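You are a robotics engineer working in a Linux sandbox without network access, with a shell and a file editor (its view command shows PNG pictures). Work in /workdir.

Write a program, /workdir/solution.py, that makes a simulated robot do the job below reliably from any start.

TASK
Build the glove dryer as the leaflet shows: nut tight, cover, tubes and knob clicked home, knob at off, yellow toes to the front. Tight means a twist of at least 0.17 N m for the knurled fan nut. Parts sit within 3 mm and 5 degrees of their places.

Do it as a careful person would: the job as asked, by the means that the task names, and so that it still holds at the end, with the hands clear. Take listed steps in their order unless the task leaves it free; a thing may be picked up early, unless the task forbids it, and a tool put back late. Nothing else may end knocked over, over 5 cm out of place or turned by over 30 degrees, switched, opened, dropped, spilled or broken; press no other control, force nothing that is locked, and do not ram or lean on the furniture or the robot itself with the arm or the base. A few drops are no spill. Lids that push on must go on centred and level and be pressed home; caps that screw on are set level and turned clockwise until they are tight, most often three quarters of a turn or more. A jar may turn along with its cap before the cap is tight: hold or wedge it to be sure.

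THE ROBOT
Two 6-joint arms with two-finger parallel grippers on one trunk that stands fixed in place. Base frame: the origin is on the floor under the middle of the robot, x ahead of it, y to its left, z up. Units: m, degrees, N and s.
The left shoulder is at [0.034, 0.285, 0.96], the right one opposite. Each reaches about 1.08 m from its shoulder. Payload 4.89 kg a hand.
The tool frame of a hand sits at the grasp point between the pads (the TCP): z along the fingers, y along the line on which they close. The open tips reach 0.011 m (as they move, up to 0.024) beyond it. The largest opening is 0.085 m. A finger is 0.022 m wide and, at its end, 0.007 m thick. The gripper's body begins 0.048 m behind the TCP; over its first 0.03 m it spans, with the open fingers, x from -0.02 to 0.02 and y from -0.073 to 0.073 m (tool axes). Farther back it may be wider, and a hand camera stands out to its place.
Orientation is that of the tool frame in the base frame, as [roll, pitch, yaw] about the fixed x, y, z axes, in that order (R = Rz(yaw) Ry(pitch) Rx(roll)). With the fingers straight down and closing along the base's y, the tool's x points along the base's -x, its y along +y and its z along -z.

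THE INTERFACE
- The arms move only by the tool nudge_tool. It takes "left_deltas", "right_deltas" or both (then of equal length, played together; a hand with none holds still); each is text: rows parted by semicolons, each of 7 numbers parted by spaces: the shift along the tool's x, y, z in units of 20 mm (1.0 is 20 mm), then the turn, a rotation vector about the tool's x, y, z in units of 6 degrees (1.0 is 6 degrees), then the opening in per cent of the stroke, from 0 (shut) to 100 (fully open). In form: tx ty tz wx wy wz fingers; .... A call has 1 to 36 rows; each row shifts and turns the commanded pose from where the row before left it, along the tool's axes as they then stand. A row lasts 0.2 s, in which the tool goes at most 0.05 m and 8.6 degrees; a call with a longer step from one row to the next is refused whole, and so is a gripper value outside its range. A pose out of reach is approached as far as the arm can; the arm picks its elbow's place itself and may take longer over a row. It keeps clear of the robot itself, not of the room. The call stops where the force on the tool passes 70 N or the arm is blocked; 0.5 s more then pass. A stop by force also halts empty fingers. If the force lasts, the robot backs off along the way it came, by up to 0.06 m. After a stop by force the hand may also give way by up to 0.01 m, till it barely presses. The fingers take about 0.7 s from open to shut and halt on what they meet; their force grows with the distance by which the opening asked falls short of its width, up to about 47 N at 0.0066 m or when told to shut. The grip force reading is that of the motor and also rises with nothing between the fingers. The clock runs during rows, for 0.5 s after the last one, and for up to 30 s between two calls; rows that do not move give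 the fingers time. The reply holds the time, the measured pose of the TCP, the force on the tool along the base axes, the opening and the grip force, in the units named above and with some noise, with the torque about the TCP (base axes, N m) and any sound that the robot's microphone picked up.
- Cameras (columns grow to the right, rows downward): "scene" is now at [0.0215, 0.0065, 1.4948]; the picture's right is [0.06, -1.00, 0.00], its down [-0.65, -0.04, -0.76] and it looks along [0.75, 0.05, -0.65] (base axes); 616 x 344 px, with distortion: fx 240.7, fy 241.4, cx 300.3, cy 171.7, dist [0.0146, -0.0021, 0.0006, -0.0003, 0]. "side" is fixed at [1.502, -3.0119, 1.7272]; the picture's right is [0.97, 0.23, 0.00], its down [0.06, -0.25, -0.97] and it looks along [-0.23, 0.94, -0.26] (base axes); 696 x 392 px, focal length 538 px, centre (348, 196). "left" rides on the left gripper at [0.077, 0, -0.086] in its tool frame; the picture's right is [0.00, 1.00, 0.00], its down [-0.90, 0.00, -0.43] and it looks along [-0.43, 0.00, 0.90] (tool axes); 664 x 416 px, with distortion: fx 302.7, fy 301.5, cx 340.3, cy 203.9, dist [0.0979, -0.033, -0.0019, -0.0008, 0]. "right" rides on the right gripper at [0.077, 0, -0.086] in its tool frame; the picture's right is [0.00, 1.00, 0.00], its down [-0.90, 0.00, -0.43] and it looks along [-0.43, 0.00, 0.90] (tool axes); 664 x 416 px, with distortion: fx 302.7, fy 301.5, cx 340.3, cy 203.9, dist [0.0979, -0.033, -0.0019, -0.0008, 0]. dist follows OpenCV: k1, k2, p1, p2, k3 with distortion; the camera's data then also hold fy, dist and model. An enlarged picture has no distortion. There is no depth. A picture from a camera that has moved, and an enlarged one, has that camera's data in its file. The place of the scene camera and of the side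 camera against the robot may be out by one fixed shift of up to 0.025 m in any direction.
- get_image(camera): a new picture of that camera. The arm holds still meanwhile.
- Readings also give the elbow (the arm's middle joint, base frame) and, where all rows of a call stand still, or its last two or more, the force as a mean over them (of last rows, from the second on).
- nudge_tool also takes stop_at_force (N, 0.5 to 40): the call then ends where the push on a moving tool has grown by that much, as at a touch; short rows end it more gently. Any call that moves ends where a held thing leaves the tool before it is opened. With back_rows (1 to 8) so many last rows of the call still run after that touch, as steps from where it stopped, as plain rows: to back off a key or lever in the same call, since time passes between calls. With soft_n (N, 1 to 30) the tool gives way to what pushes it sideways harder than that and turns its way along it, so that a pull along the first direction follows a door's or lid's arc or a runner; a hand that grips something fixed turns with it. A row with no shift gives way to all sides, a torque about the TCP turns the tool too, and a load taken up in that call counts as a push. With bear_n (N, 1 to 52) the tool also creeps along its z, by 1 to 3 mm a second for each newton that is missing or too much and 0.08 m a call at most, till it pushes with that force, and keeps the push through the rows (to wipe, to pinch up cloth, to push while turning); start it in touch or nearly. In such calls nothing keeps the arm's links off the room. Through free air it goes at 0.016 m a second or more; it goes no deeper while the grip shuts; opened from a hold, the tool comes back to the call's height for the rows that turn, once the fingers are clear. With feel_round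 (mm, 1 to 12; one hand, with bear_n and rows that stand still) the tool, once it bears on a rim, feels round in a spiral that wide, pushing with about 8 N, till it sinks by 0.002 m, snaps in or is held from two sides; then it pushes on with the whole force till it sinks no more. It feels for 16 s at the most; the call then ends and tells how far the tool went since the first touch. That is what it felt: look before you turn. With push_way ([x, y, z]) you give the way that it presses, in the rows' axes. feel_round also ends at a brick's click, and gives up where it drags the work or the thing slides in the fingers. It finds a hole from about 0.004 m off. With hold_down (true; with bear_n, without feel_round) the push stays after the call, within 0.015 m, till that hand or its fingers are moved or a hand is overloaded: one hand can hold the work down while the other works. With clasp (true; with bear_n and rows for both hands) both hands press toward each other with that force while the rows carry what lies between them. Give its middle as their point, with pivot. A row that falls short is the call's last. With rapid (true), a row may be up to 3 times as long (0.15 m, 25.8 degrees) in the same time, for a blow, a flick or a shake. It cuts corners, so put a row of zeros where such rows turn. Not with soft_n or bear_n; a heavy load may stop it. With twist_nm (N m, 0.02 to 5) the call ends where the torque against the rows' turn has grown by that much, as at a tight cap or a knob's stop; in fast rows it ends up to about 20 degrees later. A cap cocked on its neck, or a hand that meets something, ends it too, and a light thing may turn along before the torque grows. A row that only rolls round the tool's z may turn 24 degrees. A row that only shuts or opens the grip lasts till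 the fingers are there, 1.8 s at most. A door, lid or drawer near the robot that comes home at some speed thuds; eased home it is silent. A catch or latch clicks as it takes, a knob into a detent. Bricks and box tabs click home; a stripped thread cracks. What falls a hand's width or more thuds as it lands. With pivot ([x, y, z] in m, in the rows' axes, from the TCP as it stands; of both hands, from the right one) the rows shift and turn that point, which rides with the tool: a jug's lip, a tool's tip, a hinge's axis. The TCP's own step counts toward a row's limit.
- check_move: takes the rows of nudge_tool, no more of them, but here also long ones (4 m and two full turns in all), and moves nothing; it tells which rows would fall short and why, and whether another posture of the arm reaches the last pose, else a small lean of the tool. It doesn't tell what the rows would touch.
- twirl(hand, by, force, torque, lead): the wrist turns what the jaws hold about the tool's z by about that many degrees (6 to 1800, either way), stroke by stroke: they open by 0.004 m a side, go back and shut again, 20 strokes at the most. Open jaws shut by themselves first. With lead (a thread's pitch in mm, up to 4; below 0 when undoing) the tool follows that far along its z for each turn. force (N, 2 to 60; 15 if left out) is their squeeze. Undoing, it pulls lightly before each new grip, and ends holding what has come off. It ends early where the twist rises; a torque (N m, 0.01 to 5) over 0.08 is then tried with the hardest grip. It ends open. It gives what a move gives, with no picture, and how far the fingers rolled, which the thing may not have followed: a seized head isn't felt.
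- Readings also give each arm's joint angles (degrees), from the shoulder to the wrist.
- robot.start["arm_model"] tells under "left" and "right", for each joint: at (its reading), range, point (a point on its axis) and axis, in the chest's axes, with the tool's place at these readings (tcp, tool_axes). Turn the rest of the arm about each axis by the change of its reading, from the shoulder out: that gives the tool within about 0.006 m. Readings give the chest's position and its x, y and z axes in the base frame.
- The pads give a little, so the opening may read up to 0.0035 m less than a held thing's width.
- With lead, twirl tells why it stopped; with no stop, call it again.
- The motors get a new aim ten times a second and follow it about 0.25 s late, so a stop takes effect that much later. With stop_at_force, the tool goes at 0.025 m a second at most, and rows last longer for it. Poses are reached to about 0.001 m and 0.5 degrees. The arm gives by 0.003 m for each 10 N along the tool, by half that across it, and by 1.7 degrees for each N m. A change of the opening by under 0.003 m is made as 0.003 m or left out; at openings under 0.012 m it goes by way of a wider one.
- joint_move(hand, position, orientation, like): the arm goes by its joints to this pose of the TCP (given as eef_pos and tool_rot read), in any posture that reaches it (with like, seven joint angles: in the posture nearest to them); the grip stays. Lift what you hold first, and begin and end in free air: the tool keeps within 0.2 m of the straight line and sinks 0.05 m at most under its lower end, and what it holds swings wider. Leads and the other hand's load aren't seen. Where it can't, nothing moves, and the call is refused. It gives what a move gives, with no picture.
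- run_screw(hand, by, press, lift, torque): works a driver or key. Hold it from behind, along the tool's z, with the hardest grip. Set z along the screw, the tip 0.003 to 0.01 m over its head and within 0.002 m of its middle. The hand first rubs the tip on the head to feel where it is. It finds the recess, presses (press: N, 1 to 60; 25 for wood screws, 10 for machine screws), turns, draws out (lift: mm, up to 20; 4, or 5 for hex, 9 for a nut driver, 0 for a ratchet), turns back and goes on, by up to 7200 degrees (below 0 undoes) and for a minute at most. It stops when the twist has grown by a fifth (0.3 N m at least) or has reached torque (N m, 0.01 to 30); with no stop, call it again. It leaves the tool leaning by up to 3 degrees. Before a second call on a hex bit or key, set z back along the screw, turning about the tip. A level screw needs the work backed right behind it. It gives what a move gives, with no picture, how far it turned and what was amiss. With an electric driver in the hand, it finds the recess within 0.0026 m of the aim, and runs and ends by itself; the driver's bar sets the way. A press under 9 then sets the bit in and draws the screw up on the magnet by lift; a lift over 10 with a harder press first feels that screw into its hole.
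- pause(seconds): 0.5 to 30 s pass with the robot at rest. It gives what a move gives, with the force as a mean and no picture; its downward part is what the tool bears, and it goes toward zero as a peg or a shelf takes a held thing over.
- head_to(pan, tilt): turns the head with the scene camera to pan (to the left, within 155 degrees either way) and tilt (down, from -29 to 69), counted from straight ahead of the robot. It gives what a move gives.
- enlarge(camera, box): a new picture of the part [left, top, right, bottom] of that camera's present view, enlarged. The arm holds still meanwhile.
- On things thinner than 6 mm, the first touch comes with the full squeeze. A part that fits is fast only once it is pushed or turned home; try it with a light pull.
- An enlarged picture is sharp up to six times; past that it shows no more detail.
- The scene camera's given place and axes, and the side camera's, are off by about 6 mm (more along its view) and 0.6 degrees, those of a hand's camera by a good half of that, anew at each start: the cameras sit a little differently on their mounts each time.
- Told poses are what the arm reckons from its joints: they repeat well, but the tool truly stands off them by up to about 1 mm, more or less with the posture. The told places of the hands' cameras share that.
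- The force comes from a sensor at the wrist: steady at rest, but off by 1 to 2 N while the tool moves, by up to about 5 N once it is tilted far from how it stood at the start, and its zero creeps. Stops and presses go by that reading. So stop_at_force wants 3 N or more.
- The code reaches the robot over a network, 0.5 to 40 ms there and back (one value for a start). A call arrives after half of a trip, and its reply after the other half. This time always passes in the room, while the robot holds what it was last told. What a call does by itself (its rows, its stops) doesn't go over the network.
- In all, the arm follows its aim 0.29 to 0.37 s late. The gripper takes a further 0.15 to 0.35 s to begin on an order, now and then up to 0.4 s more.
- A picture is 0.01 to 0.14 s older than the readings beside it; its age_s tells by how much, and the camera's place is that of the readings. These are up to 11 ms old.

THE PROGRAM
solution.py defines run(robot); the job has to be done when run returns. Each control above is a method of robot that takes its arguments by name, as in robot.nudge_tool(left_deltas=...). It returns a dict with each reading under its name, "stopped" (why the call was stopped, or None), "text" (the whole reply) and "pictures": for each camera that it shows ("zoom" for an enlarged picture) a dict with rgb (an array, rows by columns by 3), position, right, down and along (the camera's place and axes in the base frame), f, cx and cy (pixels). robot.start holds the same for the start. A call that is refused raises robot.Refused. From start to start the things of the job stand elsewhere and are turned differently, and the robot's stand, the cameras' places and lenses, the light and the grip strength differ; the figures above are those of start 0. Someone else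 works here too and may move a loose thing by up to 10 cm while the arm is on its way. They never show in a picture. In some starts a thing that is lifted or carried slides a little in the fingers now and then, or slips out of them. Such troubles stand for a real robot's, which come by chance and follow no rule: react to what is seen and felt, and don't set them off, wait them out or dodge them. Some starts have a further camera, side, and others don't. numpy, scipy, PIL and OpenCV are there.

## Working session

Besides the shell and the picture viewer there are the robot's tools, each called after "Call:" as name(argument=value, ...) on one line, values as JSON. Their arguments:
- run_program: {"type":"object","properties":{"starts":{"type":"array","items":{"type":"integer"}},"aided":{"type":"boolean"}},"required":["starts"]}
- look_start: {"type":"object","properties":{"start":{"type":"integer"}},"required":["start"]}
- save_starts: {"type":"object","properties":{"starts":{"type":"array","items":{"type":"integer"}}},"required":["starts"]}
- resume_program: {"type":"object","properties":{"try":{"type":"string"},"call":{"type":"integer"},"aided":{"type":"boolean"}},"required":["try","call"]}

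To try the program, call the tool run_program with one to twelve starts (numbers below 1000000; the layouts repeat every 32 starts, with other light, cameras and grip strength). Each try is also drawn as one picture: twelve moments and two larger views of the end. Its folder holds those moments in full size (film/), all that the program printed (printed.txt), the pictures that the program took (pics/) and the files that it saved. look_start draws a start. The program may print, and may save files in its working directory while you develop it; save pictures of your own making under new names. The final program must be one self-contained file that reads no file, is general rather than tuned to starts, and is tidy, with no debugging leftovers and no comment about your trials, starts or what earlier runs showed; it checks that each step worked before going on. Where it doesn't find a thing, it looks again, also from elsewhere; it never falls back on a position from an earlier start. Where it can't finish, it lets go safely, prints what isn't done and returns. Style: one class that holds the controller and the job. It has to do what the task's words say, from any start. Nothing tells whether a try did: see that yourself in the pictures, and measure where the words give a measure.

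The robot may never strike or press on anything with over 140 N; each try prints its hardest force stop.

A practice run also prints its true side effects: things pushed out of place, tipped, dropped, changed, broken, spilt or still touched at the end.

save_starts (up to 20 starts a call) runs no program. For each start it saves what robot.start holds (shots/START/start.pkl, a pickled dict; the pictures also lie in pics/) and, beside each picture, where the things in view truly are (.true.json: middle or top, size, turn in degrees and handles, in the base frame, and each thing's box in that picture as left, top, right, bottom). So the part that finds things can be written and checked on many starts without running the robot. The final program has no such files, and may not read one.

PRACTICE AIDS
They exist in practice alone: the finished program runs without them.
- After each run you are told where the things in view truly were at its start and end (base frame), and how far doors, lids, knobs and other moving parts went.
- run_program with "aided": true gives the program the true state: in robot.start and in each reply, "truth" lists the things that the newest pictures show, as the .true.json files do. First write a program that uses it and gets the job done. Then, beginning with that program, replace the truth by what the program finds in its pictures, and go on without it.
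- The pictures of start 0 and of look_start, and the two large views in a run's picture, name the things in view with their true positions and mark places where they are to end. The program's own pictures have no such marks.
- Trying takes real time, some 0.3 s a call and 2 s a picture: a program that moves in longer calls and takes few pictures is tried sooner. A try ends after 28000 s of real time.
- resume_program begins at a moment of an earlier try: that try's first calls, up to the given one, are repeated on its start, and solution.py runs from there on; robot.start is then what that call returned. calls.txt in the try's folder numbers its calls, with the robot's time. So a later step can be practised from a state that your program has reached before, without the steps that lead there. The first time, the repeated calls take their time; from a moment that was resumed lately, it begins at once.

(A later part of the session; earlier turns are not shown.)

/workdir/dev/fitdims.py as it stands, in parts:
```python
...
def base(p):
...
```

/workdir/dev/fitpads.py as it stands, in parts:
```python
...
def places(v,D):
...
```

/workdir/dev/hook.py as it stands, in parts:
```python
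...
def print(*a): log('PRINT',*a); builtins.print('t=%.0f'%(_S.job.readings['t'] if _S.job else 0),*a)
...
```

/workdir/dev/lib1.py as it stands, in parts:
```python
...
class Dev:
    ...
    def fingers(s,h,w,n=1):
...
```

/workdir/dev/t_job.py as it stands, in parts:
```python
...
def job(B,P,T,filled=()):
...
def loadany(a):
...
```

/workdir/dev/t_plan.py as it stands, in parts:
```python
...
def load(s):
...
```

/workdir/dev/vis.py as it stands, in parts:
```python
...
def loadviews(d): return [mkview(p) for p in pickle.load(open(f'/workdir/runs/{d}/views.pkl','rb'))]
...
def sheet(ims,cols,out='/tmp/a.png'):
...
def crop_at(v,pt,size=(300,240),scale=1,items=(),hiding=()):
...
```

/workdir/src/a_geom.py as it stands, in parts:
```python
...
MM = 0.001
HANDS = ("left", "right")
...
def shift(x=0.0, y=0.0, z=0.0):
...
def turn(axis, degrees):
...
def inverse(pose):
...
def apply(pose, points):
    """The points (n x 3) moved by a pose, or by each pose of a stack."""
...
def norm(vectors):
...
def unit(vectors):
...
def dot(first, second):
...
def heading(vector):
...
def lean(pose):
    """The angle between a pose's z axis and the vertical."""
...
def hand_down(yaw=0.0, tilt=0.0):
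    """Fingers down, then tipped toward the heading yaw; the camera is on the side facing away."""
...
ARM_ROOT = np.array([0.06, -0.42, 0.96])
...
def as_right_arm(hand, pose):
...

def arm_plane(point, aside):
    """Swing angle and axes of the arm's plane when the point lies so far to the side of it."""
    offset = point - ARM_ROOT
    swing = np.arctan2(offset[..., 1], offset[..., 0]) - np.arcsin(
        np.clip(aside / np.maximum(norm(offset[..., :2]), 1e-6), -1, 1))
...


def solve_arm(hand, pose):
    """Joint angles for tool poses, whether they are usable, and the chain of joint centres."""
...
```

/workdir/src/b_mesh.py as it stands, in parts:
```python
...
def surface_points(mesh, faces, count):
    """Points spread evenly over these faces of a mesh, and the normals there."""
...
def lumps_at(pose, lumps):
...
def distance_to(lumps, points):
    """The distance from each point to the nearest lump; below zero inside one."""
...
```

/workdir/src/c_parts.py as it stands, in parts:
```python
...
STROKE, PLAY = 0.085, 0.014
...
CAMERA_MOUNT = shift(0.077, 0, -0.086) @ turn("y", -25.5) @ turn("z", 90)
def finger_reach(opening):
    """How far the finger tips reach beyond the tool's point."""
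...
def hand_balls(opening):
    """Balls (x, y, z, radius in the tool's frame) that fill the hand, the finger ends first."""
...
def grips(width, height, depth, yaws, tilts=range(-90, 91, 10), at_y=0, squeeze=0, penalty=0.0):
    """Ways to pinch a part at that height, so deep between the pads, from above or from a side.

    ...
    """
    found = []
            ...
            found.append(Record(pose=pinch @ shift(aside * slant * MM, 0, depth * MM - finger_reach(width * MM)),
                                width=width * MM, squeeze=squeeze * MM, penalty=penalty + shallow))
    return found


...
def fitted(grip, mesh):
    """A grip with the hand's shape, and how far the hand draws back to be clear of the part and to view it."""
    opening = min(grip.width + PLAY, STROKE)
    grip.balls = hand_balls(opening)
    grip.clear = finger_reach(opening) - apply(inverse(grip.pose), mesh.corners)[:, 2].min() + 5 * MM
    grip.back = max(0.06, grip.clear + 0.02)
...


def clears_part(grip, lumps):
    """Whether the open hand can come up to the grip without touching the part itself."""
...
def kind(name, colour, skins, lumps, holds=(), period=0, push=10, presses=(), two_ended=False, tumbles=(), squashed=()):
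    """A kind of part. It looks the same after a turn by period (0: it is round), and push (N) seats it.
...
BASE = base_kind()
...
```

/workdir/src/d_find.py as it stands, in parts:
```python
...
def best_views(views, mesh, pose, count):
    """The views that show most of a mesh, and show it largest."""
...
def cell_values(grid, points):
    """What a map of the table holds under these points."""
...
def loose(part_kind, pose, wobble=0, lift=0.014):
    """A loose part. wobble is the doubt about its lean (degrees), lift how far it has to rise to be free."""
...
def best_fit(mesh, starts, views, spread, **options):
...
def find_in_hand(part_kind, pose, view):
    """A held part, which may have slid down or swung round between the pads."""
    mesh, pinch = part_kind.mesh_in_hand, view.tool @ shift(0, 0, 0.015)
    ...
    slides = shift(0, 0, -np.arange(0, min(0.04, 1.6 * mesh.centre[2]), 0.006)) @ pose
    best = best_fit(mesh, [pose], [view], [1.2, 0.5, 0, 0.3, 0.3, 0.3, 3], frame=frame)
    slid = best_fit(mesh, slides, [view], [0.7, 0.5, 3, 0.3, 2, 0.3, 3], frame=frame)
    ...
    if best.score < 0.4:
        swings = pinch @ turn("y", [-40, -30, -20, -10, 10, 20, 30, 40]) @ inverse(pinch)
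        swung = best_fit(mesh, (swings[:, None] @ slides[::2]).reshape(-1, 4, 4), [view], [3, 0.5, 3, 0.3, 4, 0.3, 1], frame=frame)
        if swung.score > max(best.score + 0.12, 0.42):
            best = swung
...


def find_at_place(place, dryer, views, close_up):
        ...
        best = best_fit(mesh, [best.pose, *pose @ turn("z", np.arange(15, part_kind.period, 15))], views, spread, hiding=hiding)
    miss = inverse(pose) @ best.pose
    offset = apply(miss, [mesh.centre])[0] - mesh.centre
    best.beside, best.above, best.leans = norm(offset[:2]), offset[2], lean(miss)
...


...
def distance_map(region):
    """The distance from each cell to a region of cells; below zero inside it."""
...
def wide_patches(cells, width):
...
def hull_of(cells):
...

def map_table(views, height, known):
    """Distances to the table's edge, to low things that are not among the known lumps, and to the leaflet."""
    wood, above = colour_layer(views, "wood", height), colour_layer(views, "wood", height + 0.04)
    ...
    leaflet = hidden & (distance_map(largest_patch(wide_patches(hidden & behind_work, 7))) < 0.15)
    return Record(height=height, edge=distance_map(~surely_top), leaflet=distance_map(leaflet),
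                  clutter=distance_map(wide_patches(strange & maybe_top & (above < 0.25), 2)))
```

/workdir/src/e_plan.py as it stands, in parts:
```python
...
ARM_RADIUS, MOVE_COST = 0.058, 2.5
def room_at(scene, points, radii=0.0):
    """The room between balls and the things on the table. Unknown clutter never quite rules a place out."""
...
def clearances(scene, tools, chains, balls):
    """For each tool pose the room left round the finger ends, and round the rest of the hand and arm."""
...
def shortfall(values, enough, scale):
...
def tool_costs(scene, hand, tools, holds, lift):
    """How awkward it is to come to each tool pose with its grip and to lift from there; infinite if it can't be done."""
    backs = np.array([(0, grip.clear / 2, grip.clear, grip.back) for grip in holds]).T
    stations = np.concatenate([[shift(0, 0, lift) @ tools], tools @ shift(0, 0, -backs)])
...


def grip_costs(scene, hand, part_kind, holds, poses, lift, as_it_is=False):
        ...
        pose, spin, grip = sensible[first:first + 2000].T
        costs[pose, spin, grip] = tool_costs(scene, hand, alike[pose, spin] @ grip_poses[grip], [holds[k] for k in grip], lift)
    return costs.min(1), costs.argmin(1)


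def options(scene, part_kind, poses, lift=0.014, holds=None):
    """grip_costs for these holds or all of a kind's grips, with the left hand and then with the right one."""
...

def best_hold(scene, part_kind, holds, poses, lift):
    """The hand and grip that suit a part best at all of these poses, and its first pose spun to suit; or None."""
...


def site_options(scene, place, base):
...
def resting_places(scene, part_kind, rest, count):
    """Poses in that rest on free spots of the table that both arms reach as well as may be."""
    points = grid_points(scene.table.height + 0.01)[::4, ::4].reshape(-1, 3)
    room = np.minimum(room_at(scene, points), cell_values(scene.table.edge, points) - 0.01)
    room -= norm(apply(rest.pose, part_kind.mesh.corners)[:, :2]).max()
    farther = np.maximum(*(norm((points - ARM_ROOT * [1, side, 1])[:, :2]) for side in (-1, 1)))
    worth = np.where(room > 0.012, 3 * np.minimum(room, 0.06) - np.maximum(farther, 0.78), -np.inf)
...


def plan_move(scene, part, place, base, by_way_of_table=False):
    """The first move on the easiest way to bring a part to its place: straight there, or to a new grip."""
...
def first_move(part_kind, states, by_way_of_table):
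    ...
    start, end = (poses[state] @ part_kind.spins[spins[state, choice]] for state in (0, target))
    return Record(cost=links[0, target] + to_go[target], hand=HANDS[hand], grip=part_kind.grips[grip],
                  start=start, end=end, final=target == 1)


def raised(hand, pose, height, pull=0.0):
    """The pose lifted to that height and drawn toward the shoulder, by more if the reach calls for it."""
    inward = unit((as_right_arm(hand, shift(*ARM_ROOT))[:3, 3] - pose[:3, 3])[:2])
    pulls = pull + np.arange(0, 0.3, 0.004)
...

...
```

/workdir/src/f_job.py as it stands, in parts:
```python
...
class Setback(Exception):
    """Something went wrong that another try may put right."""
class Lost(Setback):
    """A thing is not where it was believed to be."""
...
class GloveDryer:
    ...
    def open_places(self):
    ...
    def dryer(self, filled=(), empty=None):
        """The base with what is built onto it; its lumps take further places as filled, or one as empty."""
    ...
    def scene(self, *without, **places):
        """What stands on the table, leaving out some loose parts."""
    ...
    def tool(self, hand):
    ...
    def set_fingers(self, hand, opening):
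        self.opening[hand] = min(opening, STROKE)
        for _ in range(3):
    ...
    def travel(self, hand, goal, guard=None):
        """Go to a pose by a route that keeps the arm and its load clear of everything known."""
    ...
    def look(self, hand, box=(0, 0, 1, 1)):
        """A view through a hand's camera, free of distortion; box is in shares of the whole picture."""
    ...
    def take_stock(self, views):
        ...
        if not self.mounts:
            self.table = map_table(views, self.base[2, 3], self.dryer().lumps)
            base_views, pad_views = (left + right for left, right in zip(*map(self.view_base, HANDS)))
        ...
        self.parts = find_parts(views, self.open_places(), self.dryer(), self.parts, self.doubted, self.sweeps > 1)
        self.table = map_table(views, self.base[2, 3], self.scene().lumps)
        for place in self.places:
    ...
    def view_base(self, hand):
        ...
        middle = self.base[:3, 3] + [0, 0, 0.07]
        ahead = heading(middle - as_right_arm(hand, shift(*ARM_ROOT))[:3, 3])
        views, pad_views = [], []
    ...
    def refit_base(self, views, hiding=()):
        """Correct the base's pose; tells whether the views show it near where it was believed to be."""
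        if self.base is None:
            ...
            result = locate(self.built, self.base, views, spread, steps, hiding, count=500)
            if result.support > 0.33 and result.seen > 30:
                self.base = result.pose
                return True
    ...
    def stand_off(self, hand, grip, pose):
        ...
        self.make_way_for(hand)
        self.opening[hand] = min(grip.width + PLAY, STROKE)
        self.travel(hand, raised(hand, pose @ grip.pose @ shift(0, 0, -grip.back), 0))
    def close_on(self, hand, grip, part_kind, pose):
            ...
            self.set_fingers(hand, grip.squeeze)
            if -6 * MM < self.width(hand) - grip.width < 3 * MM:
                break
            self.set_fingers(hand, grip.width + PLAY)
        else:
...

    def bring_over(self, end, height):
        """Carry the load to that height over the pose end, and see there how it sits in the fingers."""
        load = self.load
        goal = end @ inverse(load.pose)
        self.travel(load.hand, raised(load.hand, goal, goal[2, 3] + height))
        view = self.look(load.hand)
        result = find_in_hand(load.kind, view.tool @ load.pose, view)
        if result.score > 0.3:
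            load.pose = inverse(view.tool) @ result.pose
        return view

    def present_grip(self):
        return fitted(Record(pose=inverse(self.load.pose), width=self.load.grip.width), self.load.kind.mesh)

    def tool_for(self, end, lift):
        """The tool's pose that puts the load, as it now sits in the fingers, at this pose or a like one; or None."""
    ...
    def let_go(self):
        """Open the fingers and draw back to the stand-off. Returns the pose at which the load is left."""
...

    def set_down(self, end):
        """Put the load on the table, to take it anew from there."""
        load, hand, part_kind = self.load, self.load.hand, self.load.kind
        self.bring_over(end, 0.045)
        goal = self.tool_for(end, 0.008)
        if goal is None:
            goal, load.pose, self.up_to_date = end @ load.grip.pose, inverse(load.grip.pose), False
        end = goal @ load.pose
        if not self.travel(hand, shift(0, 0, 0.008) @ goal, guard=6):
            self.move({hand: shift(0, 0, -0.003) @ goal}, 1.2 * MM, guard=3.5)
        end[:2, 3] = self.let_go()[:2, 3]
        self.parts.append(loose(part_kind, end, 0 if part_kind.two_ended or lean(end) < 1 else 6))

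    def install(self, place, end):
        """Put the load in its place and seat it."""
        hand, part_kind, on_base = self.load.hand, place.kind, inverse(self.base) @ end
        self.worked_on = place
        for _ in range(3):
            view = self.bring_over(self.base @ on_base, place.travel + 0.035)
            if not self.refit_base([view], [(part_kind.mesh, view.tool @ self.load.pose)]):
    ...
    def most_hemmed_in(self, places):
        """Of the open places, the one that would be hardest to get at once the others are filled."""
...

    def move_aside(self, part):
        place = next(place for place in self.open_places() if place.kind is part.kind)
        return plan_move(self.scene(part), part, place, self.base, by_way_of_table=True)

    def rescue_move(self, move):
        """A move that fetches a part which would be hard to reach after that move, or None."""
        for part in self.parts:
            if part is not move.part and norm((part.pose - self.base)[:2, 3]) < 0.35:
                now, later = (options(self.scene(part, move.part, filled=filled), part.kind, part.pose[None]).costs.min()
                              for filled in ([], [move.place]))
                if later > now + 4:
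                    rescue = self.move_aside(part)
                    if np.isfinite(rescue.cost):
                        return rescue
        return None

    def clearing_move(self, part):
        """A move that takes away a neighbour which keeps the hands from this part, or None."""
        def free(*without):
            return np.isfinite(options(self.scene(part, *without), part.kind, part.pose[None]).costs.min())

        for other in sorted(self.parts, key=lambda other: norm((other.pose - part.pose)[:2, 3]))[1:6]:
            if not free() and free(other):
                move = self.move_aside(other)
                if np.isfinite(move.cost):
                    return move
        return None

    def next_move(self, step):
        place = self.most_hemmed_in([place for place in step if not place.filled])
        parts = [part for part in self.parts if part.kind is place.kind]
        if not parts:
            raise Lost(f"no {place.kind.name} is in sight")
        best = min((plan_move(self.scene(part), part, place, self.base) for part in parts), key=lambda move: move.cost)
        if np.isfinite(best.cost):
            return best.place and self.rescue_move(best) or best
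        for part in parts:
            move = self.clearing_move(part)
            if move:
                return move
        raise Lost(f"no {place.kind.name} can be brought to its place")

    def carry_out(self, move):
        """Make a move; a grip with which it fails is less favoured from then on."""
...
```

```bash
cd /workdir && cp -r src /tmp/src_017 && python3 - <<'E'
import re
def sub(f,a,b,n=1):
    s=open(f).read(); assert s.count(a)>=1,(f,a); assert n==0 or s.count(a)==n,(f,a,s.count(a)); open(f,'w').write(s.replace(a,b))
C,D,P,J=['src/%s.py'%x for x in('c_parts','d_find','e_plan','f_job')]
# --- grips carry their opening
sub(C,'''                                width=width * MM, squeeze=squeeze * MM, penalty=penalty + shallow))''',
'''                                width=width * MM, opening=min(width * MM + PLAY, STROKE), squeeze=squeeze * MM,
                                penalty=penalty + shallow))''')
sub(C,'''    opening = min(grip.width + PLAY, STROKE)
    grip.balls = hand_balls(opening)
    grip.clear = finger_reach(opening) -''','''    grip.balls = hand_balls(grip.opening)
    grip.clear = finger_reach(grip.opening) -''')
sub(J,"self.opening[hand] = min(grip.width + PLAY, STROKE)","self.opening[hand] = grip.opening")
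sub(J,'''            if -6 * MM < self.width(hand) - grip.width < 3 * MM:
                break
            self.set_fingers(hand, grip.width + PLAY)''','''            if grip.width - 6 * MM < self.width(hand) < max(grip.width, grip.opening - PLAY) + 3 * MM:
                break
            self.set_fingers(hand, grip.opening)''')
sub(J,'''        return fitted(Record(pose=inverse(self.load.pose), width=self.load.grip.width), self.load.kind.mesh)''',
'''        return fitted(Record(pose=inverse(self.load.pose), opening=self.load.grip.opening), self.load.kind.mesh)''')
sub(J,"self.set_fingers(hand, grip.width + PLAY)","self.set_fingers(hand, grip.opening)")
sub(J,"self.opening[hand] = min(opening, STROKE)","self.opening[hand] = opening")
sub(P,'''def raised(hand, pose, height, pull=0.0):''','''def pinches(part, hand):
    """Grips by the finger ends on any two opposite sides of a part, also askew, as far as that hand reaches."""
    mesh, found = part.kind.mesh, []
    points, normals = surface_points(mesh, np.arange(len(mesh.areas)), 2500)
    ahead = heading(part.pose[:3, 3] - shoulder_of(hand))
    tips_x, tips_z = (values.reshape(-1, 1) * MM for values in np.meshgrid(range(-60, 61, 6), range(-60, 25, 4)))
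    for yaw, tilt in itertools.product(range(-45, 46, 15), range(20, 61, 10)):
        frame = inverse(part.pose) @ shift(*apply(part.pose, [mesh.centre])[0]) @ hand_down(ahead + yaw, tilt)
        x, y, z = apply(inverse(frame), points).T
        between = (np.abs(x - tips_x) < 7 * MM) & (np.abs(z - tips_z + 18 * MM) < 14 * MM)
        low, high = (np.argmax(np.where(between, side * y, -1), 1) for side in (-1, 1))
        across = unit(normals[high] - normals[low])
        skews = np.degrees(np.arccos(np.clip(across @ frame[:3, 1], -1, 1)))
        firm = (between.sum(1) > 25) & (dot(normals[high], normals[low]) < -0.94) & (skews < 32)
        for k in np.flatnonzero(firm & (y[high] - y[low] < STROKE - PLAY)):
            width = (points[high[k]] - points[low[k]]) @ across[k]
            opening = min(round(y[high[k]] - y[low[k]] + PLAY + skews[k] / 3 * MM, 3), STROKE)
            pose = frame @ shift(tips_x[k, 0], (y[high[k]] + y[low[k]]) / 2, tips_z[k, 0] - finger_reach(width))
            found.append(Record(pose=pose, width=width, opening=opening, squeeze=part.kind.grips[0].squeeze,
                                penalty=3 + (skews[k] / 20) ** 2 + shortfall(between[k].sum(), 120, 60)))
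    usable = solve_arm(hand, part.pose @ np.reshape([grip.pose for grip in found], (-1, 4, 4)))[1]
    return [grip for grip in itertools.compress(found, usable) if clears_part(fitted(grip, mesh), part.kind.lumps)]


def plan_fetch(scene, part):
    """A move that brings a part which is too far away for a proper grip to a nearer spot of the table."""
    best = Record(cost=np.inf)
    rest = Record(pose=shift(*-apply(part.pose, [part.kind.mesh.centre])[0, :2], -scene.table.height) @ part.pose, period=360)
    poses = np.concatenate([part.pose[None], resting_places(scene, part.kind, rest, 4)])
    for hand in HANDS:
        holds = pinches(part, hand)
        efforts = [grip.penalty for grip in holds] + tool_costs(
            scene, hand, part.pose @ np.reshape([grip.pose for grip in holds], (-1, 4, 4)), holds, part.lift)
        for k in np.argsort(efforts)[:5]:
            costs = efforts[k] + tool_costs(scene, hand, poses[1:] @ holds[k].pose, [holds[k]] * (len(poses) - 1), part.lift)
            if costs.min(initial=np.inf) + 2 * MOVE_COST < best.cost:
                best = Record(cost=costs.min() + 2 * MOVE_COST, effort=efforts[k], hand=hand, grip=holds[k], part=part,
                              start=part.pose, end=poses[1 + np.argmin(costs)], place=None)
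    return best


def raised(hand, pose, height, pull=0.0):''')
sub(P,"unit((as_right_arm(hand, shift(*ARM_ROOT))[:3, 3] - pose[:3, 3])[:2])","unit((shoulder_of(hand) - pose[:3, 3])[:2])")
sub(P,"norm((points - ARM_ROOT * [1, side, 1])[:, :2]) for side in (-1, 1))","norm((points - shoulder_of(hand))[:, :2]) for hand in HANDS)")
sub(J,"heading(middle - as_right_arm(hand, shift(*ARM_ROOT))[:3, 3])","heading(middle - shoulder_of(hand))")
sub('src/a_geom.py','''def arm_plane(point, aside):''','''def shoulder_of(hand):
    return as_right_arm(hand, shift(*ARM_ROOT))[:3, 3]


def arm_plane(point, aside):''')
sub(P,"backs = np.array([(0, grip.clear / 2, grip.clear, grip.back) for grip in holds]).T","backs = np.reshape([(0, grip.clear / 2, grip.clear, grip.back) for grip in holds], (-1, 4)).T")
sub(P,'''hand=HANDS[hand], grip=part_kind.grips[grip],
                  start=start''','''effort=costs[0, choice], hand=HANDS[hand],
                  grip=part_kind.grips[grip], start=start''')
E
rm dev/table1*.pkl
cat > dev/t_far.py <<'E'
exec(open('/workdir/dev/t_job.py').read().rsplit("if __name__",1)[0])
for a in sys.argv[1:]:
    B,P,T=loadany(a); j=job(B,P,T)
    for p in P:
        c=apply(p.pose,[p.kind.mesh.centre])[0]; r=min(norm((c-shoulder_of(h))[:2]) for h in HANDS)
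        if r<.995: continue
        t=time.process_time(); now=options(j.scene(p),p.kind,p.pose[None]).costs.min(); m=plan_fetch(j.scene(p),p); bare=Record(table=T,lumps=j.dryer().lumps); m2=plan_fetch(bare,p)
        f=lambda m:'inf' if np.isinf(m.cost) else '%s eff %.1f pen %.1f cost %.1f w%.0f/%.0f tilt %.0f q %s tip %s'%(m.hand,m.effort,m.grip.penalty,m.cost,m.grip.width*1e3,m.grip.opening*1e3,180-lean(p.pose@m.grip.pose),solve_arm(m.hand,p.pose@m.grip.pose)[0][2:].round(),(apply(m.grip.pose,[[0,0,finger_reach(m.grip.width)]])[0]*1e3).round())
        print(a,p.kind.name,c[:2].round(2),'r %.3f now %.1f'%(r,now),'|',f(m),'| bare','%.1f'%getattr(m2,'effort',np.inf),'t %.1f'%(time.process_time()-t),flush=True)
E
python3 dev/t_far.py 017_start150 017_start154 017_start145 017_start151 017_start155 & python3 dev/t_far.py 146 130 135 132 133; wait
```

```text
017_start150 long tube [ 1.05 -0.29] r 0.999 now 0.3 | right eff 4.1 pen 3.5 cost 9.7 w36/58 tilt 20 q [ 23. 112.  73. -55.] tip [ 5. -1. 19.] | bare 4.1 t 1.1
146 boot nozzle [ 1.13 -0.3 ] r 1.075 now inf | inf | bare inf t 0.8
017_start150 cartridge [ 1.06 -0.12] r 1.047 now inf | right eff 10.4 pen 4.4 cost 16.2 w15/38 tilt 30 q [ 21. 131.  86.  -8.] tip [-14.   0.  31.] | bare 10.4 t 1.3
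146 collar [1.03 0.02] r 1.047 now 2.8 | left eff 6.1 pen 3.0 cost 13.0 w48/62 tilt 40 q [ 14. 133.  64. -36.] tip [-0. -0.  6.] | bare 5.0 t 1.0
146 cartridge [ 1.02 -0.14] r 1.001 now 2.2 | right eff 4.1 pen 3.0 cost 9.4 w15/30 tilt 20 q [ 19. 118.  93.   8.] tip [-4. -0. 31.] | bare 4.1 t 1.2
017_start154 glove nozzle [1.03 0.03] r 1.051 now inf | left eff 7.1 pen 5.2 cost 13.4 w29/66 tilt 40 q [ 19. 138.  73. -21.] tip [-5. -7. 59.] | bare 7.1 t 1.3
017_start145 glove nozzle [1.04 0.06] r 1.040 now 2.3 | left eff 4.3 pen 3.0 cost 10.6 w45/59 tilt 40 q [ 29. 146.  73. -21.] tip [ 1. -3. 28.] | bare 4.3 t 1.3
130 long tube [ 1.11 -0.26] r 1.058 now inf | inf | bare inf t 0.9
017_start145 long tube [ 1.07 -0.36] r 1.014 now 0.7 | right eff 3.7 pen 3.0 cost 9.5 w36/50 tilt 30 q [ 29. 132.  86.  -8.] tip [ 4.  0. 86.] | bare 3.7 t 1.8
135 boot nozzle [ 1.07 -0.18] r 1.041 now inf | inf | bare inf t 1.2
017_start151 boot nozzle [ 1.1  -0.22] r 1.055 now inf | inf | bare inf t 1.1
135 long tube [1.04 0.16] r 1.011 now 0.7 | left eff 3.7 pen 3.0 cost 9.5 w36/50 tilt 30 q [ 29. 132.  94.   7.] tip [ 3.  0. 76.] | bare 3.7 t 1.8
017_start155 boot nozzle [ 1.09 -0.35] r 1.036 now 2.7 | right eff 3.9 pen 3.0 cost 9.6 w39/54 tilt 30 q [ 24. 132.  86.  -7.] tip [  0. -23.  44.] | bare 3.9 t 1.2
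132 long tube [1.07 0.34] r 1.013 now 1.4 | left eff 3.7 pen 3.2 cost 9.0 w36/50 tilt 20 q [ 42. 131.  87.  -8.] tip [ 3.  0. 14.] | bare 3.3 t 1.3
132 glove nozzle [1.04 0.15] r 1.021 now 1.9 | left eff 3.8 pen 3.0 cost 9.5 w53/68 tilt 30 q [ 26. 131.  77. -23.] tip [-0.  0. 41.] | bare 3.8 t 1.1
133 fan [0.99 0.05] r 1.004 now 3.8 | left eff 3.9 pen 3.0 cost 9.2 w41/56 tilt 20 q [ 19. 118.  82. -24.] tip [-6.  4. 11.] | bare 3.8 t 1.3
```

```bash
cd /workdir && cat > /tmp/why.py <<'E'
exec(open('/workdir/dev/t_job.py').read().rsplit("if __name__",1)[0])
_cp=clears_part
for a in sys.argv[1:]:
    B,P,T=loadany(a); j=job(B,P,T)
    p=max(P,key=lambda p:min(norm((apply(p.pose,[p.kind.mesh.centre])[0]-shoulder_of(h))[:2]) for h in HANDS))
    clears_part=lambda g,l:True
    H=pinches(p,'right'); ok=np.array([_cp(g,p.kind.lumps) for g in H]); print(a,p.kind.name,p.pose[:3,3],'yaw %.0f'%heading(p.pose[:3,0]),'reachable',len(H),'clear',ok.sum(),'base',B[:3,3],heading(B[:3,0]))
    if not H: continue
    tools=p.pose@np.stack([g.pose for g in H]); q,u,ch=solve_arm('right',tools); balls=np.stack([g.balls for g in H]); sc=j.scene(p)
    f,b=clearances(sc,tools,ch,balls)
    own=np.array([(distance_to(p.kind.lumps,apply(g.pose@shift(0,0,-np.arange(0,.05,.008)),g.balls[:,:3]))-g.balls[:,3]).min() for g in H])
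    for k in np.argsort(-np.minimum(np.minimum(f,b),.01)-.001*ok)[:5]:
        g=H[k]; print('  ',ok[k],'own %.1f f %.0f b %.0f tilt %.0f pen %.1f w%.0f/%.0f'%(own[k]*1e3,f[k]*1e3,b[k]*1e3,180-lean(tools[k]),g.penalty,g.width*1e3,g.opening*1e3),q[k,2:].round(),(apply(g.pose,[[0,0,finger_reach(g.width)]])[0]*1e3).round(),'chain room',((room_at(sc,ch[k])-ARM_RADIUS)*1e3).round(),'cost %.1f'%tool_costs(sc,'right',tools[k:k+1],[g],.014)[0])
E
python3 /tmp/why.py 146 135 017_start151 130
```

```text
146 boot nozzle [ 1.1272 -0.2815  0.7387] yaw 1 reachable 35 clear 11 base [ 0.8671 -0.1831  0.7387] -95.07700017908253
   False own -7.5 f 0 b -14 tilt 50 pen 3.0 w44/58 [ 14. 153.  70. -18.] [-2. -1.  3.] chain room [200. -22. -14. -12.] cost inf
   False own -7.7 f 0 b -17 tilt 50 pen 3.0 w44/59 [ 10. 150.  70. -18.] [1. 1. 1.] chain room [200. -25. -17. -13.] cost inf
   False own -2.0 f 0 b -21 tilt 50 pen 3.0 w43/58 [ 14. 153.  69. -18.] [-2. -1. -4.] chain room [200. -24. -20. -18.] cost inf
   False own 1.2 f 18 b -33 tilt 50 pen 3.0 w44/58 [ 12. 154.  97.   6.] [-3.  0. 11.] chain room [211. -33. -14.  33.] cost inf
   False own 0.5 f 14 b -34 tilt 50 pen 3.0 w44/58 [  6. 151.  97.   6.] [-0.  0.  9.] chain room [208. -34. -17.  31.] cost inf
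135 boot nozzle [ 1.0595 -0.172   0.7397] yaw 62 reachable 765 clear 657 base [ 0.8714 -0.1718  0.7397] -89.7911411707982
   True own 5.0 f 27 b -3 tilt 30 pen 4.1 w45/74 [ 11. 125.  86.  -8.] [  2. -15.  40.] chain room [213.  88.  75. 125.] cost inf
   True own 4.9 f 25 b -6 tilt 30 pen 4.1 w45/75 [  7. 124.  86.  -8.] [  4. -16.  37.] chain room [203.  85.  71. 122.] cost inf
   False own -4.5 f 8 b -7 tilt 50 pen 3.1 w44/62 [ 16. 133.  47. -51.] [ 5. -1. 11.] chain room [187.   9.  14.  23.] cost inf
   False own -5.9 f 8 b -8 tilt 50 pen 3.1 w44/62 [ 18. 134.  47. -51.] [ 2. -1. 13.] chain room [193.  12.  16.  24.] cost inf
   True own 2.8 f 27 b -9 tilt 30 pen 3.9 w46/72 [ 15. 128.  86.  -8.] [  2. -11.  34.] chain room [221.  81.  68. 119.] cost inf
017_start151 boot nozzle [ 1.1087 -0.225   0.7388] yaw -117 reachable 128 clear 68 base [ 0.8704 -0.1754  0.7388] -90.04614385063448
   True own 4.0 f 17 b -11 tilt 40 pen 3.4 w41/63 [ 15. 140.  96.   7.] [ -2. -11.  44.] chain room [152.  53.  39. 106.] cost inf
   True own 3.8 f 18 b -13 tilt 40 pen 3.4 w42/64 [ 12. 139.  96.   7.] [-2. -9. 41.] chain room [142.  51.  36. 102.] cost inf
   False own -15.9 f 0 b -12 tilt 40 pen 3.0 w44/58 [  9. 137.  73. -21.] [ 2. -2.  4.] chain room [113.  23.  11.  60.] cost inf
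   False own -1.3 f 37 b -13 tilt 50 pen 3.5 w48/72 [ 18. 156.  84.  -5.] [-12.   6.  34.] chain room [131.  34.  -9.  54.] cost inf
   True own 4.2 f 13 b -14 tilt 40 pen 3.5 w40/62 [ 18. 141.  96.   8.] [ -1. -14.  47.] chain room [161.  54.  42. 109.] cost inf
130 long tube [ 1.1474 -0.312   0.7592] yaw -48 reachable 1 clear 1 base [ 0.8818 -0.2146  0.7412] -45.05506029023965
   True own 9.0 f -18 b -46 tilt 60 pen 5.2 w35/70 [ 11. 161. 120.  19.] [ -4.  -5. 107.] chain room [182. -46. -46.   7.] cost inf
```

```bash
cd /workdir && python3 - <<'E'
s=open('src/e_plan.py').read()
a=s.index('def pinches(part, hand):'); b=s.index('def plan_fetch(')
s=s[:a]+'''def pinches(part, hand):
    """Grips by the finger ends on any two opposite sides of a part, also askew, as far as that hand reaches."""
    mesh, found = part.kind.mesh, []
    points, normals = surface_points(mesh, np.arange(len(mesh.areas)), 2500)
    middle = apply(part.pose, [mesh.centre])[0]
    grid = np.array(list(itertools.product(range(-60, 61, 6), range(-60, 25, 4)))) * MM
    for yaw, tilt, roll in itertools.product(range(-45, 31, 15), range(25, 56, 5), (0, 167, 193)):
        frame = shift(*middle) @ hand_down(heading(middle - shoulder_of(hand)) + yaw, tilt) @ turn("z", roll)
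        tips = grid[solve_arm(hand, frame @ shift(grid[:, 0], 0, grid[:, 1] - 25 * MM))[1]]
        frame = inverse(part.pose) @ frame
        x, y, z = apply(inverse(frame), points).T
        for tip_x, tip_z in tips:
            between = np.flatnonzero((np.abs(x - tip_x) < 8 * MM) & (np.abs(z - tip_z + 18 * MM) < 15 * MM))
            if len(between) < 25:
                continue
            low, high = y[between].min(), y[between].max()
            first, second = (between[np.abs(y[between] - end) < 1.2 * MM] for end in (low, high))
            inward, outward = -unit(normals[first].mean(0)), unit(normals[second].mean(0))
            across = unit(inward + outward)
            taper, skew = np.degrees(np.arccos(np.clip([inward @ outward, across @ frame[:3, 1]], -1, 1)))
            if taper < 35 and skew < 33 and high - low < STROKE - 12 * MM:
                width = min((points[second].mean(0) - points[first].mean(0)) @ across, high - low)
                found.append(Record(pose=frame @ shift(tip_x, (low + high) / 2, tip_z - finger_reach(width)), width=width,
                                    opening=min(round(high - low + PLAY + skew / 3 * MM, 3), STROKE),
                                    squeeze=part.kind.grips[0].squeeze,
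                                    penalty=3 + (skew / 20) ** 2 + (taper / 15) ** 2 + shortfall(len(between), 120, 60)))
    return [grip for grip in found if clears_part(fitted(grip, mesh), part.kind.lumps)]


'''+s[b:]
open('src/e_plan.py','w').write(s)
E
python3 dev/t_far.py 017_start150 017_start154  017_start151  & python3 dev/t_far.py 146 130 135 ; wait; python3 /tmp/why.py 146 130
```

```text
146 boot nozzle [ 1.13 -0.3 ] r 1.075 now inf | inf | bare 11.8 t 1.0
017_start150 long tube [ 1.05 -0.29] r 0.999 now 0.3 | right eff 4.2 pen 3.6 cost 9.9 w35/59 tilt 25 q [ 37. 127.  73. 125.] tip [ 8. -2. 19.] | bare 4.1 t 3.0
146 collar [1.03 0.02] r 1.047 now 2.8 | left eff 8.1 pen 4.1 cost 14.4 w47/65 tilt 40 q [  14.  142.   96. -160.] tip [12.  1. 11.] | bare 6.4 t 2.6
017_start150 cartridge [ 1.06 -0.12] r 1.047 now inf | right eff 6.4 pen 3.7 cost 12.2 w15/33 tilt 30 q [ 20. 131.  86. 159.] tip [-13.  -1.  31.] | bare 6.4 t 2.1
146 cartridge [ 1.02 -0.14] r 1.001 now 2.2 | right eff 4.4 pen 3.2 cost 9.9 w15/30 tilt 25 q [ 27. 128.  93.   7.] tip [ 2. -0. 30.] | bare 4.4 t 3.5
017_start154 glove nozzle [1.03 0.03] r 1.051 now inf | left eff 7.2 pen 3.6 cost 13.2 w48/68 tilt 35 q [ 11. 131.  85.  -7.] tip [-1. -5. 55.] | bare 7.2 t 3.1
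130 long tube [ 1.11 -0.26] r 1.058 now inf | inf | bare inf t 1.4
017_start151 boot nozzle [ 1.1  -0.22] r 1.055 now inf | right eff 6.5 pen 3.5 cost 12.8 w53/75 tilt 40 q [ 15. 141.  84. 160.] tip [-6. -8. 38.] | bare 6.5 t 1.7
135 boot nozzle [ 1.07 -0.18] r 1.041 now inf | right eff 6.2 pen 3.9 cost 12.2 w41/58 tilt 35 q [  17.  135.   95. -160.] tip [  2. -20.  44.] | bare 6.2 t 3.3
135 long tube [1.04 0.16] r 1.011 now 0.7 | left eff 3.7 pen 3.0 cost 9.5 w35/50 tilt 30 q [ 28. 131.  86.  -8.] tip [ 9. -2. 89.] | bare 3.7 t 5.7
146 boot nozzle [ 1.1272 -0.2815  0.7387] yaw 1 reachable 244 clear 154 base [ 0.8671 -0.1831  0.7387] -95.07700017908253
   True own 7.0 f 17 b 1 tilt 40 pen 8.7 w66/85 [  0. 133.  84.  -7.] [ -3. -17.  43.] chain room [204.   1.  32.  70.] cost inf
   True own 6.8 f 18 b -0 tilt 50 pen 8.8 w66/85 [ 18. 155.  83.  -6.] [  3. -17.  52.] chain room [204.  -0.   9.  45.] cost inf
   False own -6.0 f 5 b -0 tilt 45 pen 7.7 w42/58 [ 14. 146.  72. -19.] [-6. -2.  6.] chain room [201.  -0.   0.   9.] cost inf
   True own 6.5 f 18 b -3 tilt 45 pen 7.1 w67/85 [ 12. 145.  84.  -6.] [  0. -17.  47.] chain room [204.  -3.  20.  57.] cost inf
   True own 7.2 f 17 b -4 tilt 45 pen 9.1 w62/85 [ 14. 147.  84.  -6.] [ -1. -16.  40.] chain room [204.  -4.  16.  52.] cost inf
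130 long tube [ 1.1474 -0.312   0.7592] yaw -48 reachable 183 clear 166 base [ 0.8818 -0.2146  0.7412] -45.05506029023965
   True own 8.3 f -7 b -12 tilt 45 pen 7.2 w34/56 [  0. 128. 122.  38.] [ -7.  -2. 122.] chain room [187.  14.   8.  76.] cost inf
   True own 8.4 f 4 b -15 tilt 45 pen 9.2 w34/63 [   3.  138.  109. -146.] [-3. -2. 82.] chain room [191.   8.   4.  68.] cost inf
   True own 8.4 f 0 b -15 tilt 40 pen 5.6 w35/64 [   0.  131.  107. -145.] [ 0. -2. 86.] chain room [191.  20.  16.  84.] cost inf
   True own 9.1 f -13 b -16 tilt 30 pen 9.2 w34/61 [   0.  118.  104. -142.] [ -3.  -1. 122.] chain room [206.  60.  60. 113.] cost inf
   True own 7.6 f -2 b -18 tilt 40 pen 5.2 w35/66 [   0.  131.  108. -145.] [ 7. -3. 89.] chain room [188.  15.  12.  77.] cost inf
```

```bash
cd /workdir && cat > /tmp/v.py <<'E'
exec(open('/workdir/dev/t_job.py').read().rsplit("if __name__",1)[0])
B,P,T=loadany('130'); M=pickle.load(open('/workdir/dev/scene130.pkl','rb'))[1]
V=[v for v in loadviews('012_start130') if v.tag=='survey']
for v in V: v.pose=v.told@M[v.hand]
p=max(P,key=lambda p:p.pose[0,3]); vs=best_views(V,p.kind.mesh,p.pose,2)
sheet([crop_at(v,apply(p.pose,[p.kind.mesh.centre])[0],(500,380),1,[(p.kind.mesh,p.pose)],[(BASE.mesh,B)]) for v in vs],2)
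for q in P: print(q.kind.name,apply(q.pose,[q.kind.mesh.centre])[0].round(3),round(lean(q.pose)),round(heading(q.pose[:3,2])) if lean(q.pose)>5 else '')
print(distance_to(lumps_at(B,BASE.lumps),apply(p.pose,[[0,0,z] for z in (0,.035,.07,.1,.14)])))
E
python3 /tmp/v.py; ls shots/2/pics
```

```text
fan [ 0.759 -0.365  0.75 ] 0 
boot nozzle [ 0.999 -0.422  0.771] 0 
collar [ 0.556 -0.141  0.747] 0 
glove nozzle [ 0.912 -0.517  0.783] 0 
long tube [ 1.105 -0.256  0.759] 90 127
short tube [ 0.773 -0.052  0.759] 90 52
knob [ 0.731 -0.283  0.749] 0 
boot nozzle [0.42  0.14  0.771] 0 
collar [0.601 0.014 0.747] 0 
collar [0.751 0.072 0.747] 0 
glove nozzle [0.866 0.03  0.783] 0 
filter [0.457 0.018 0.76 ] 0 
fan nut [ 0.654 -0.301  0.747] 0 
cover [ 0.851 -0.429  0.772] 0 
short tube [ 0.537 -0.038  0.759] 90 136
cartridge [ 0.689 -0.04   0.761] 0 
long tube [0.618 0.22  0.811] 0 
collar [0.587 0.322 0.747] 0 
[0.109  0.077  0.0488 0.0349 0.0387]
000_left.json
000_left.png
000_left.true.json
000_right.json
000_right.png
000_right.true.json
000_scene.json
000_scene.png
000_scene.true.json
000_side.json
000_side.png
000_side.true.json
```

View /tmp/a.png

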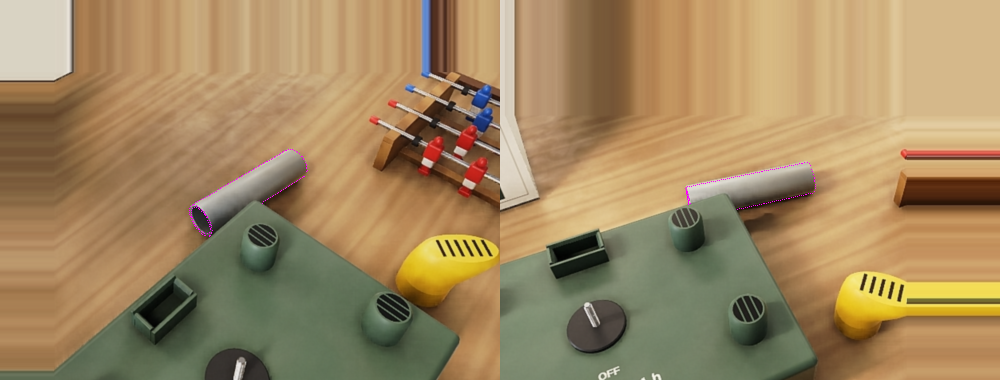

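```bash
cd /workdir && cat > dev/ed.py <<'E'
import re
def sub(f,a,b,n=1):
    s=open(f).read(); assert s.count(a)>=1,(f,a); assert n==0 or s.count(a)==n,(f,a,s.count(a)); open(f,'w').write(s.replace(a,b))
def between(f,a,b,new):
    s=open(f).read(); i=s.index(a); j=s.index(b,i+1); open(f,'w').write(s[:i]+new+s[j:])
A,Bm,C,D,P,J=['/workdir/src/%s.py'%x for x in('a_geom','b_mesh','c_parts','d_find','e_plan','f_job')]
E
python3 - <<'E'
exec(open('/workdir/dev/ed.py').read())
between(P,'def plan_fetch(','def raised(','''def pinch_costs(scene, part, hand, holds):
    tools = part.pose @ np.reshape([grip.pose for grip in holds], (-1, 4, 4))
    return tool_costs(scene, hand, tools, holds, part.lift) + [grip.penalty for grip in holds]


def plan_fetch(scene, part):
    """A move that brings a part which is too far away for a proper grip to a nearer spot of the table."""
    middle = apply(part.pose, [part.kind.mesh.centre])[0]
    rest = Record(pose=shift(-middle[0], -middle[1], -scene.table.height) @ part.pose, period=360)
    ends, best = resting_places(scene, part.kind, rest, 4), Record(cost=np.inf)
    for hand in HANDS:
        holds = pinches(part, hand)
        efforts = pinch_costs(scene, part, hand, holds)
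        for k in np.argsort(efforts)[:5]:
            costs = efforts[k] + tool_costs(scene, hand, ends @ holds[k].pose, [holds[k]] * len(ends), part.lift) + 2 * MOVE_COST
            if costs.min(initial=np.inf) < best.cost:
                best = Record(cost=costs.min(), effort=efforts[k], hand=hand, grip=holds[k], part=part,
                              start=part.pose, end=ends[np.argmin(costs)], place=None)
    return best


''')
sub(P,'''def best_hold(''','''def pick_cost(scene, part_kind, pose):
    return options(scene, part_kind, pose[None]).costs.min()


def best_hold(''')
sub(P,'''        costs[pose, spin, grip] = tool_costs(scene, hand, alike[pose, spin] @ grip_poses[grip], [holds[k] for k in grip], lift)
''','''        tools = alike[pose, spin] @ grip_poses[grip]
        costs[pose, spin, grip] = tool_costs(scene, hand, tools, [holds[k] for k in grip], lift)
        # A flat part is hard to locate from a camera that sees it edge-on.
        if part_kind.mesh.centre[2] < 10 * MM:
            costs[pose, spin, grip] += shortfall(tools[:, 2, :3] @ CAMERA_MOUNT[:3, 3], 0.06, 0.03)
''')
sub(P,"cell_values(scene.table.edge, points) - 0.01)","cell_values(scene.table.edge, points))")
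between(J,'    def move_aside(self, part):','    def carry_out(','''    def move_aside(self, part):
        """The best move that brings a part to a handier spot of the table."""
        place = next(place for place in self.open_places() if place.kind is part.kind)
        move = plan_move(self.scene(part), part, place, self.base, by_way_of_table=True)
        return move if move.effort < 6 else min(move, plan_fetch(self.scene(part), part), key=lambda move: move.cost)

    def clearing_move(self, part, place=None):
        """The best move that takes away another part which keeps the hands from this one or from its place."""
        holds = {hand: pinches(part, hand) for hand in HANDS}

        def barred(*without):
            scene = self.scene(part, *without)
            efforts = [pinch_costs(scene, part, hand, holds[hand]).min(initial=np.inf) for hand in HANDS]
            return np.isinf(min(pick_cost(scene, part.kind, part.pose), *efforts)
                            + (site_options(scene, place, self.base).costs.min() if place else 0))

        in_the_way = [] if barred(*self.parts) else self.parts
        for other in in_the_way:
            fewer = [third for third in in_the_way if third is not other]
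            in_the_way = in_the_way if barred(*fewer) else fewer
        return min(map(self.move_aside, in_the_way), key=lambda move: move.cost, default=Record(cost=np.inf))

    def rescue_move(self):
        """A move that helps to fetch a part which would be hard to get at once the dryer has grown, or None."""
        for part in self.parts:
            last = max(k for k, place in enumerate(self.places) if place.kind is part.kind)
            grown = Record(table=self.table, lumps=self.dryer(self.places[:last]).lumps)
            later = pick_cost(grown, part.kind, part.pose)
            if later > 4.5 and later >= pick_cost(self.scene(part), part.kind, part.pose) + 2.5:
                move = self.move_aside(part)
                if np.isfinite(move.cost) and move.effort + pick_cost(grown, part.kind, move.end) < later - 2:
                    return move
                move = self.clearing_move(part) if np.isinf(later) else Record(cost=np.inf)
                if np.isfinite(move.cost):
                    return move
        return None

    def next_move(self, step):
        place = self.most_hemmed_in([place for place in step if not place.filled])
        parts = [part for part in self.parts if part.kind is place.kind]
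        if not parts:
            raise Lost(f"no {place.kind.name} is in sight")
        best = min((plan_move(self.scene(part), part, place, self.base) for part in parts), key=lambda move: move.cost)
        if np.isfinite(best.cost):
            return best.place and self.rescue_move() or best
        for part in parts:
            move = self.clearing_move(part, place)
            if np.isinf(move.cost) and np.isinf(pick_cost(self.scene(part), part.kind, part.pose)):
                move = self.move_aside(part)
            if np.isfinite(move.cost):
                return move
        raise Lost(f"no {place.kind.name} can be brought to its place")

''')
sub(P,"return Record(cost=links[0, target] + to_go[target], effort=costs[0, choice], hand","cost = links[0, target] + to_go[target]\n    return Record(cost=cost, effort=costs[0, choice] if np.isfinite(cost) else cost, hand")
# --- table: only where things have been seen to stand is there surely a top
sub(D,'''def map_table(views, height, known):
    """Distances to the table's edge, to low things that are not among the known lumps, and to the leaflet."""''',
'''def map_table(views, height, known, earlier):
    """Distances to the table's edge, to low things that are not among the known lumps, and to the leaflet.

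    As a floor may look like the table, its top is only trusted between places where things have been seen to stand.
    """''')
sub(D,'''    return Record(height=height, edge=distance_map(~surely_top), leaflet=distance_map(leaflet),
                  clutter=distance_map(wide_patches(strange & maybe_top & (above < 0.25), 2)))''',
'''    stood_on = hull_of((gaps < 0.012) | (earlier.stood_on if earlier else False))
    return Record(height=height, stood_on=stood_on, edge=distance_map(~(surely_top & stood_on)), leaflet=distance_map(leaflet),
                  clutter=distance_map(wide_patches(strange & maybe_top & (above < 0.25), 2)))''')
sub(J,"map_table(views, self.base[2, 3], self.dryer().lumps)","map_table(views, self.base[2, 3], self.dryer().lumps, None)")
sub(J,"map_table(views, self.base[2, 3], self.scene().lumps)","map_table(views, self.base[2, 3], self.scene().lumps, self.table)")
# --- base hardly in view
sub(J,'''            if result.support > 0.33 and result.seen > 30:
''','''            if result.seen <= 30:
                return len(views) == 1
            if result.support > 0.33:
''')
sub(J,'''"""Correct the base's pose; tells whether the views show it near where it was believed to be."""''','''"""Correct the base's pose; tells whether that agrees with the views. A single one need not show the base."""''')
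# --- in hand
sub(D,"[1.2, 0.5, 0, 0.3, 0.3, 0.3, 3], frame=frame)","[0.7, 0.5, 1.3, 0.3, 0.6, 0.3, 1.5], frame=frame)")
sub(D,'''        swings = pinch @ turn("y", [-40, -30, -20, -10, 10, 20, 30, 40]) @ inverse(pinch)
        swung = best_fit(mesh, (swings[:, None] @ slides[::2]).reshape(-1, 4, 4), [view], [3, 0.5, 3, 0.3, 4, 0.3, 1], frame=frame)
''','''        swings = pinch @ turn("y", np.arange(-40, 41, 10)) @ inverse(pinch)
        starts = swings[:, None] @ np.concatenate([slides[::2], shift(0, 0, [0.006, 0.013]) @ pose])
        swung = best_fit(mesh, starts.reshape(-1, 4, 4), [view], [3, 0.5, 3, 0.3, 4, 0.3, 1], frame=frame)
''')
sub(D,'"""A held part, which may have slid down or swung round between the pads."""','"""A held part, which may have slid or swung round between the pads."""')
sub(D,'''    miss = inverse(pose) @ best.pose
''','''    if not place.fast and best.score < 0.55 and (best.pose - pose)[2, 3] > 5 * MM:
        entry = pose @ shift(0, 0, place.travel) @ turn("z", np.arange(0, 360, 45))
        cocked = [entry @ shift(aside * MM) @ turn("y", angle) @ shift(0, 0, -sunk * MM) @ inverse(entry) @ pose @ shift(0, 0, place.travel)
                  for aside, angle, sunk in ((7, 0, 0), (3, 15, 4), (3, 30, 6))]
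        other = best_fit(mesh, np.concatenate(cocked), views, [2, 2, 2, 6, 6, 0, 1], hiding=hiding)
        best = other if other.score > best.score + 0.08 else best
    miss = inverse(pose) @ best.pose
''')
between(J,'    def bring_over(','    def present_grip(','''    def bring_over(self, end, height):
        """Carry the load to that height over the pose end, and see there how it sits in the fingers."""
        load = self.load
        goal = end @ inverse(load.pose)
        self.travel(load.hand, raised(load.hand, goal, goal[2, 3] + height))
        view = self.look(load.hand)
        result = find_in_hand(load.kind, view.tool @ load.pose, view)
        load.seen = result.score > 0.25
        if load.seen:
            load.pose = inverse(view.tool) @ result.pose
        return view

''')
between(J,'    def set_down(','    def install(','''    def set_down(self, end):
        """Put the load on the table, to take it anew from there."""
        load, hand, part_kind = self.load, self.load.hand, self.load.kind
        self.bring_over(end, 0.045)
        goal = self.tool_for(end, 0.008)
        if goal is None:
            goal, load.pose, load.seen = end @ load.grip.pose, inverse(load.grip.pose), False
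        end = goal @ load.pose
        if not (self.travel(hand, shift(0, 0, 0.008) @ goal, guard=6) or self.move({hand: shift(0, 0, -0.004) @ goal}, 1.2 * MM, guard=3.5)
                or self.move({hand: shift(0, 0, -0.018) @ goal}, 1.2 * MM, guard=3)):
            load.seen = False
            raise Setback(f"the {part_kind.name} does not meet the table")
        as_planned = load.seen and abs((self.tool(hand) - goal)[2, 3]) < 4 * MM and load.grip.opening < load.grip.width + PLAY + 3 * MM
        end[:2, 3] = self.let_go()[:2, 3]
        if as_planned:
            self.parts.append(loose(part_kind, end, 0 if part_kind.two_ended or lean(end) < 1 else 6))
        self.up_to_date &= as_planned

''')
sub(J,'''            if goal is None:
                raise Setback(f"the {part_kind.name} sits awkwardly in the fingers")''','''            if goal is None or not self.load.seen:
                raise Setback(f"the {part_kind.name} sits awkwardly in the fingers")''')
E
grep -n "origin" src/f_job.py
```

```text
329:        self.load = Record(kind=part_kind, hand=hand, grip=grip, origin=pose,
520:        self.load.origin = None
607:            hand, origin = self.load.hand, self.load.origin
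609:            if origin is not None and self.pull_to(hand, above):
610:                self.set_down(origin)
```

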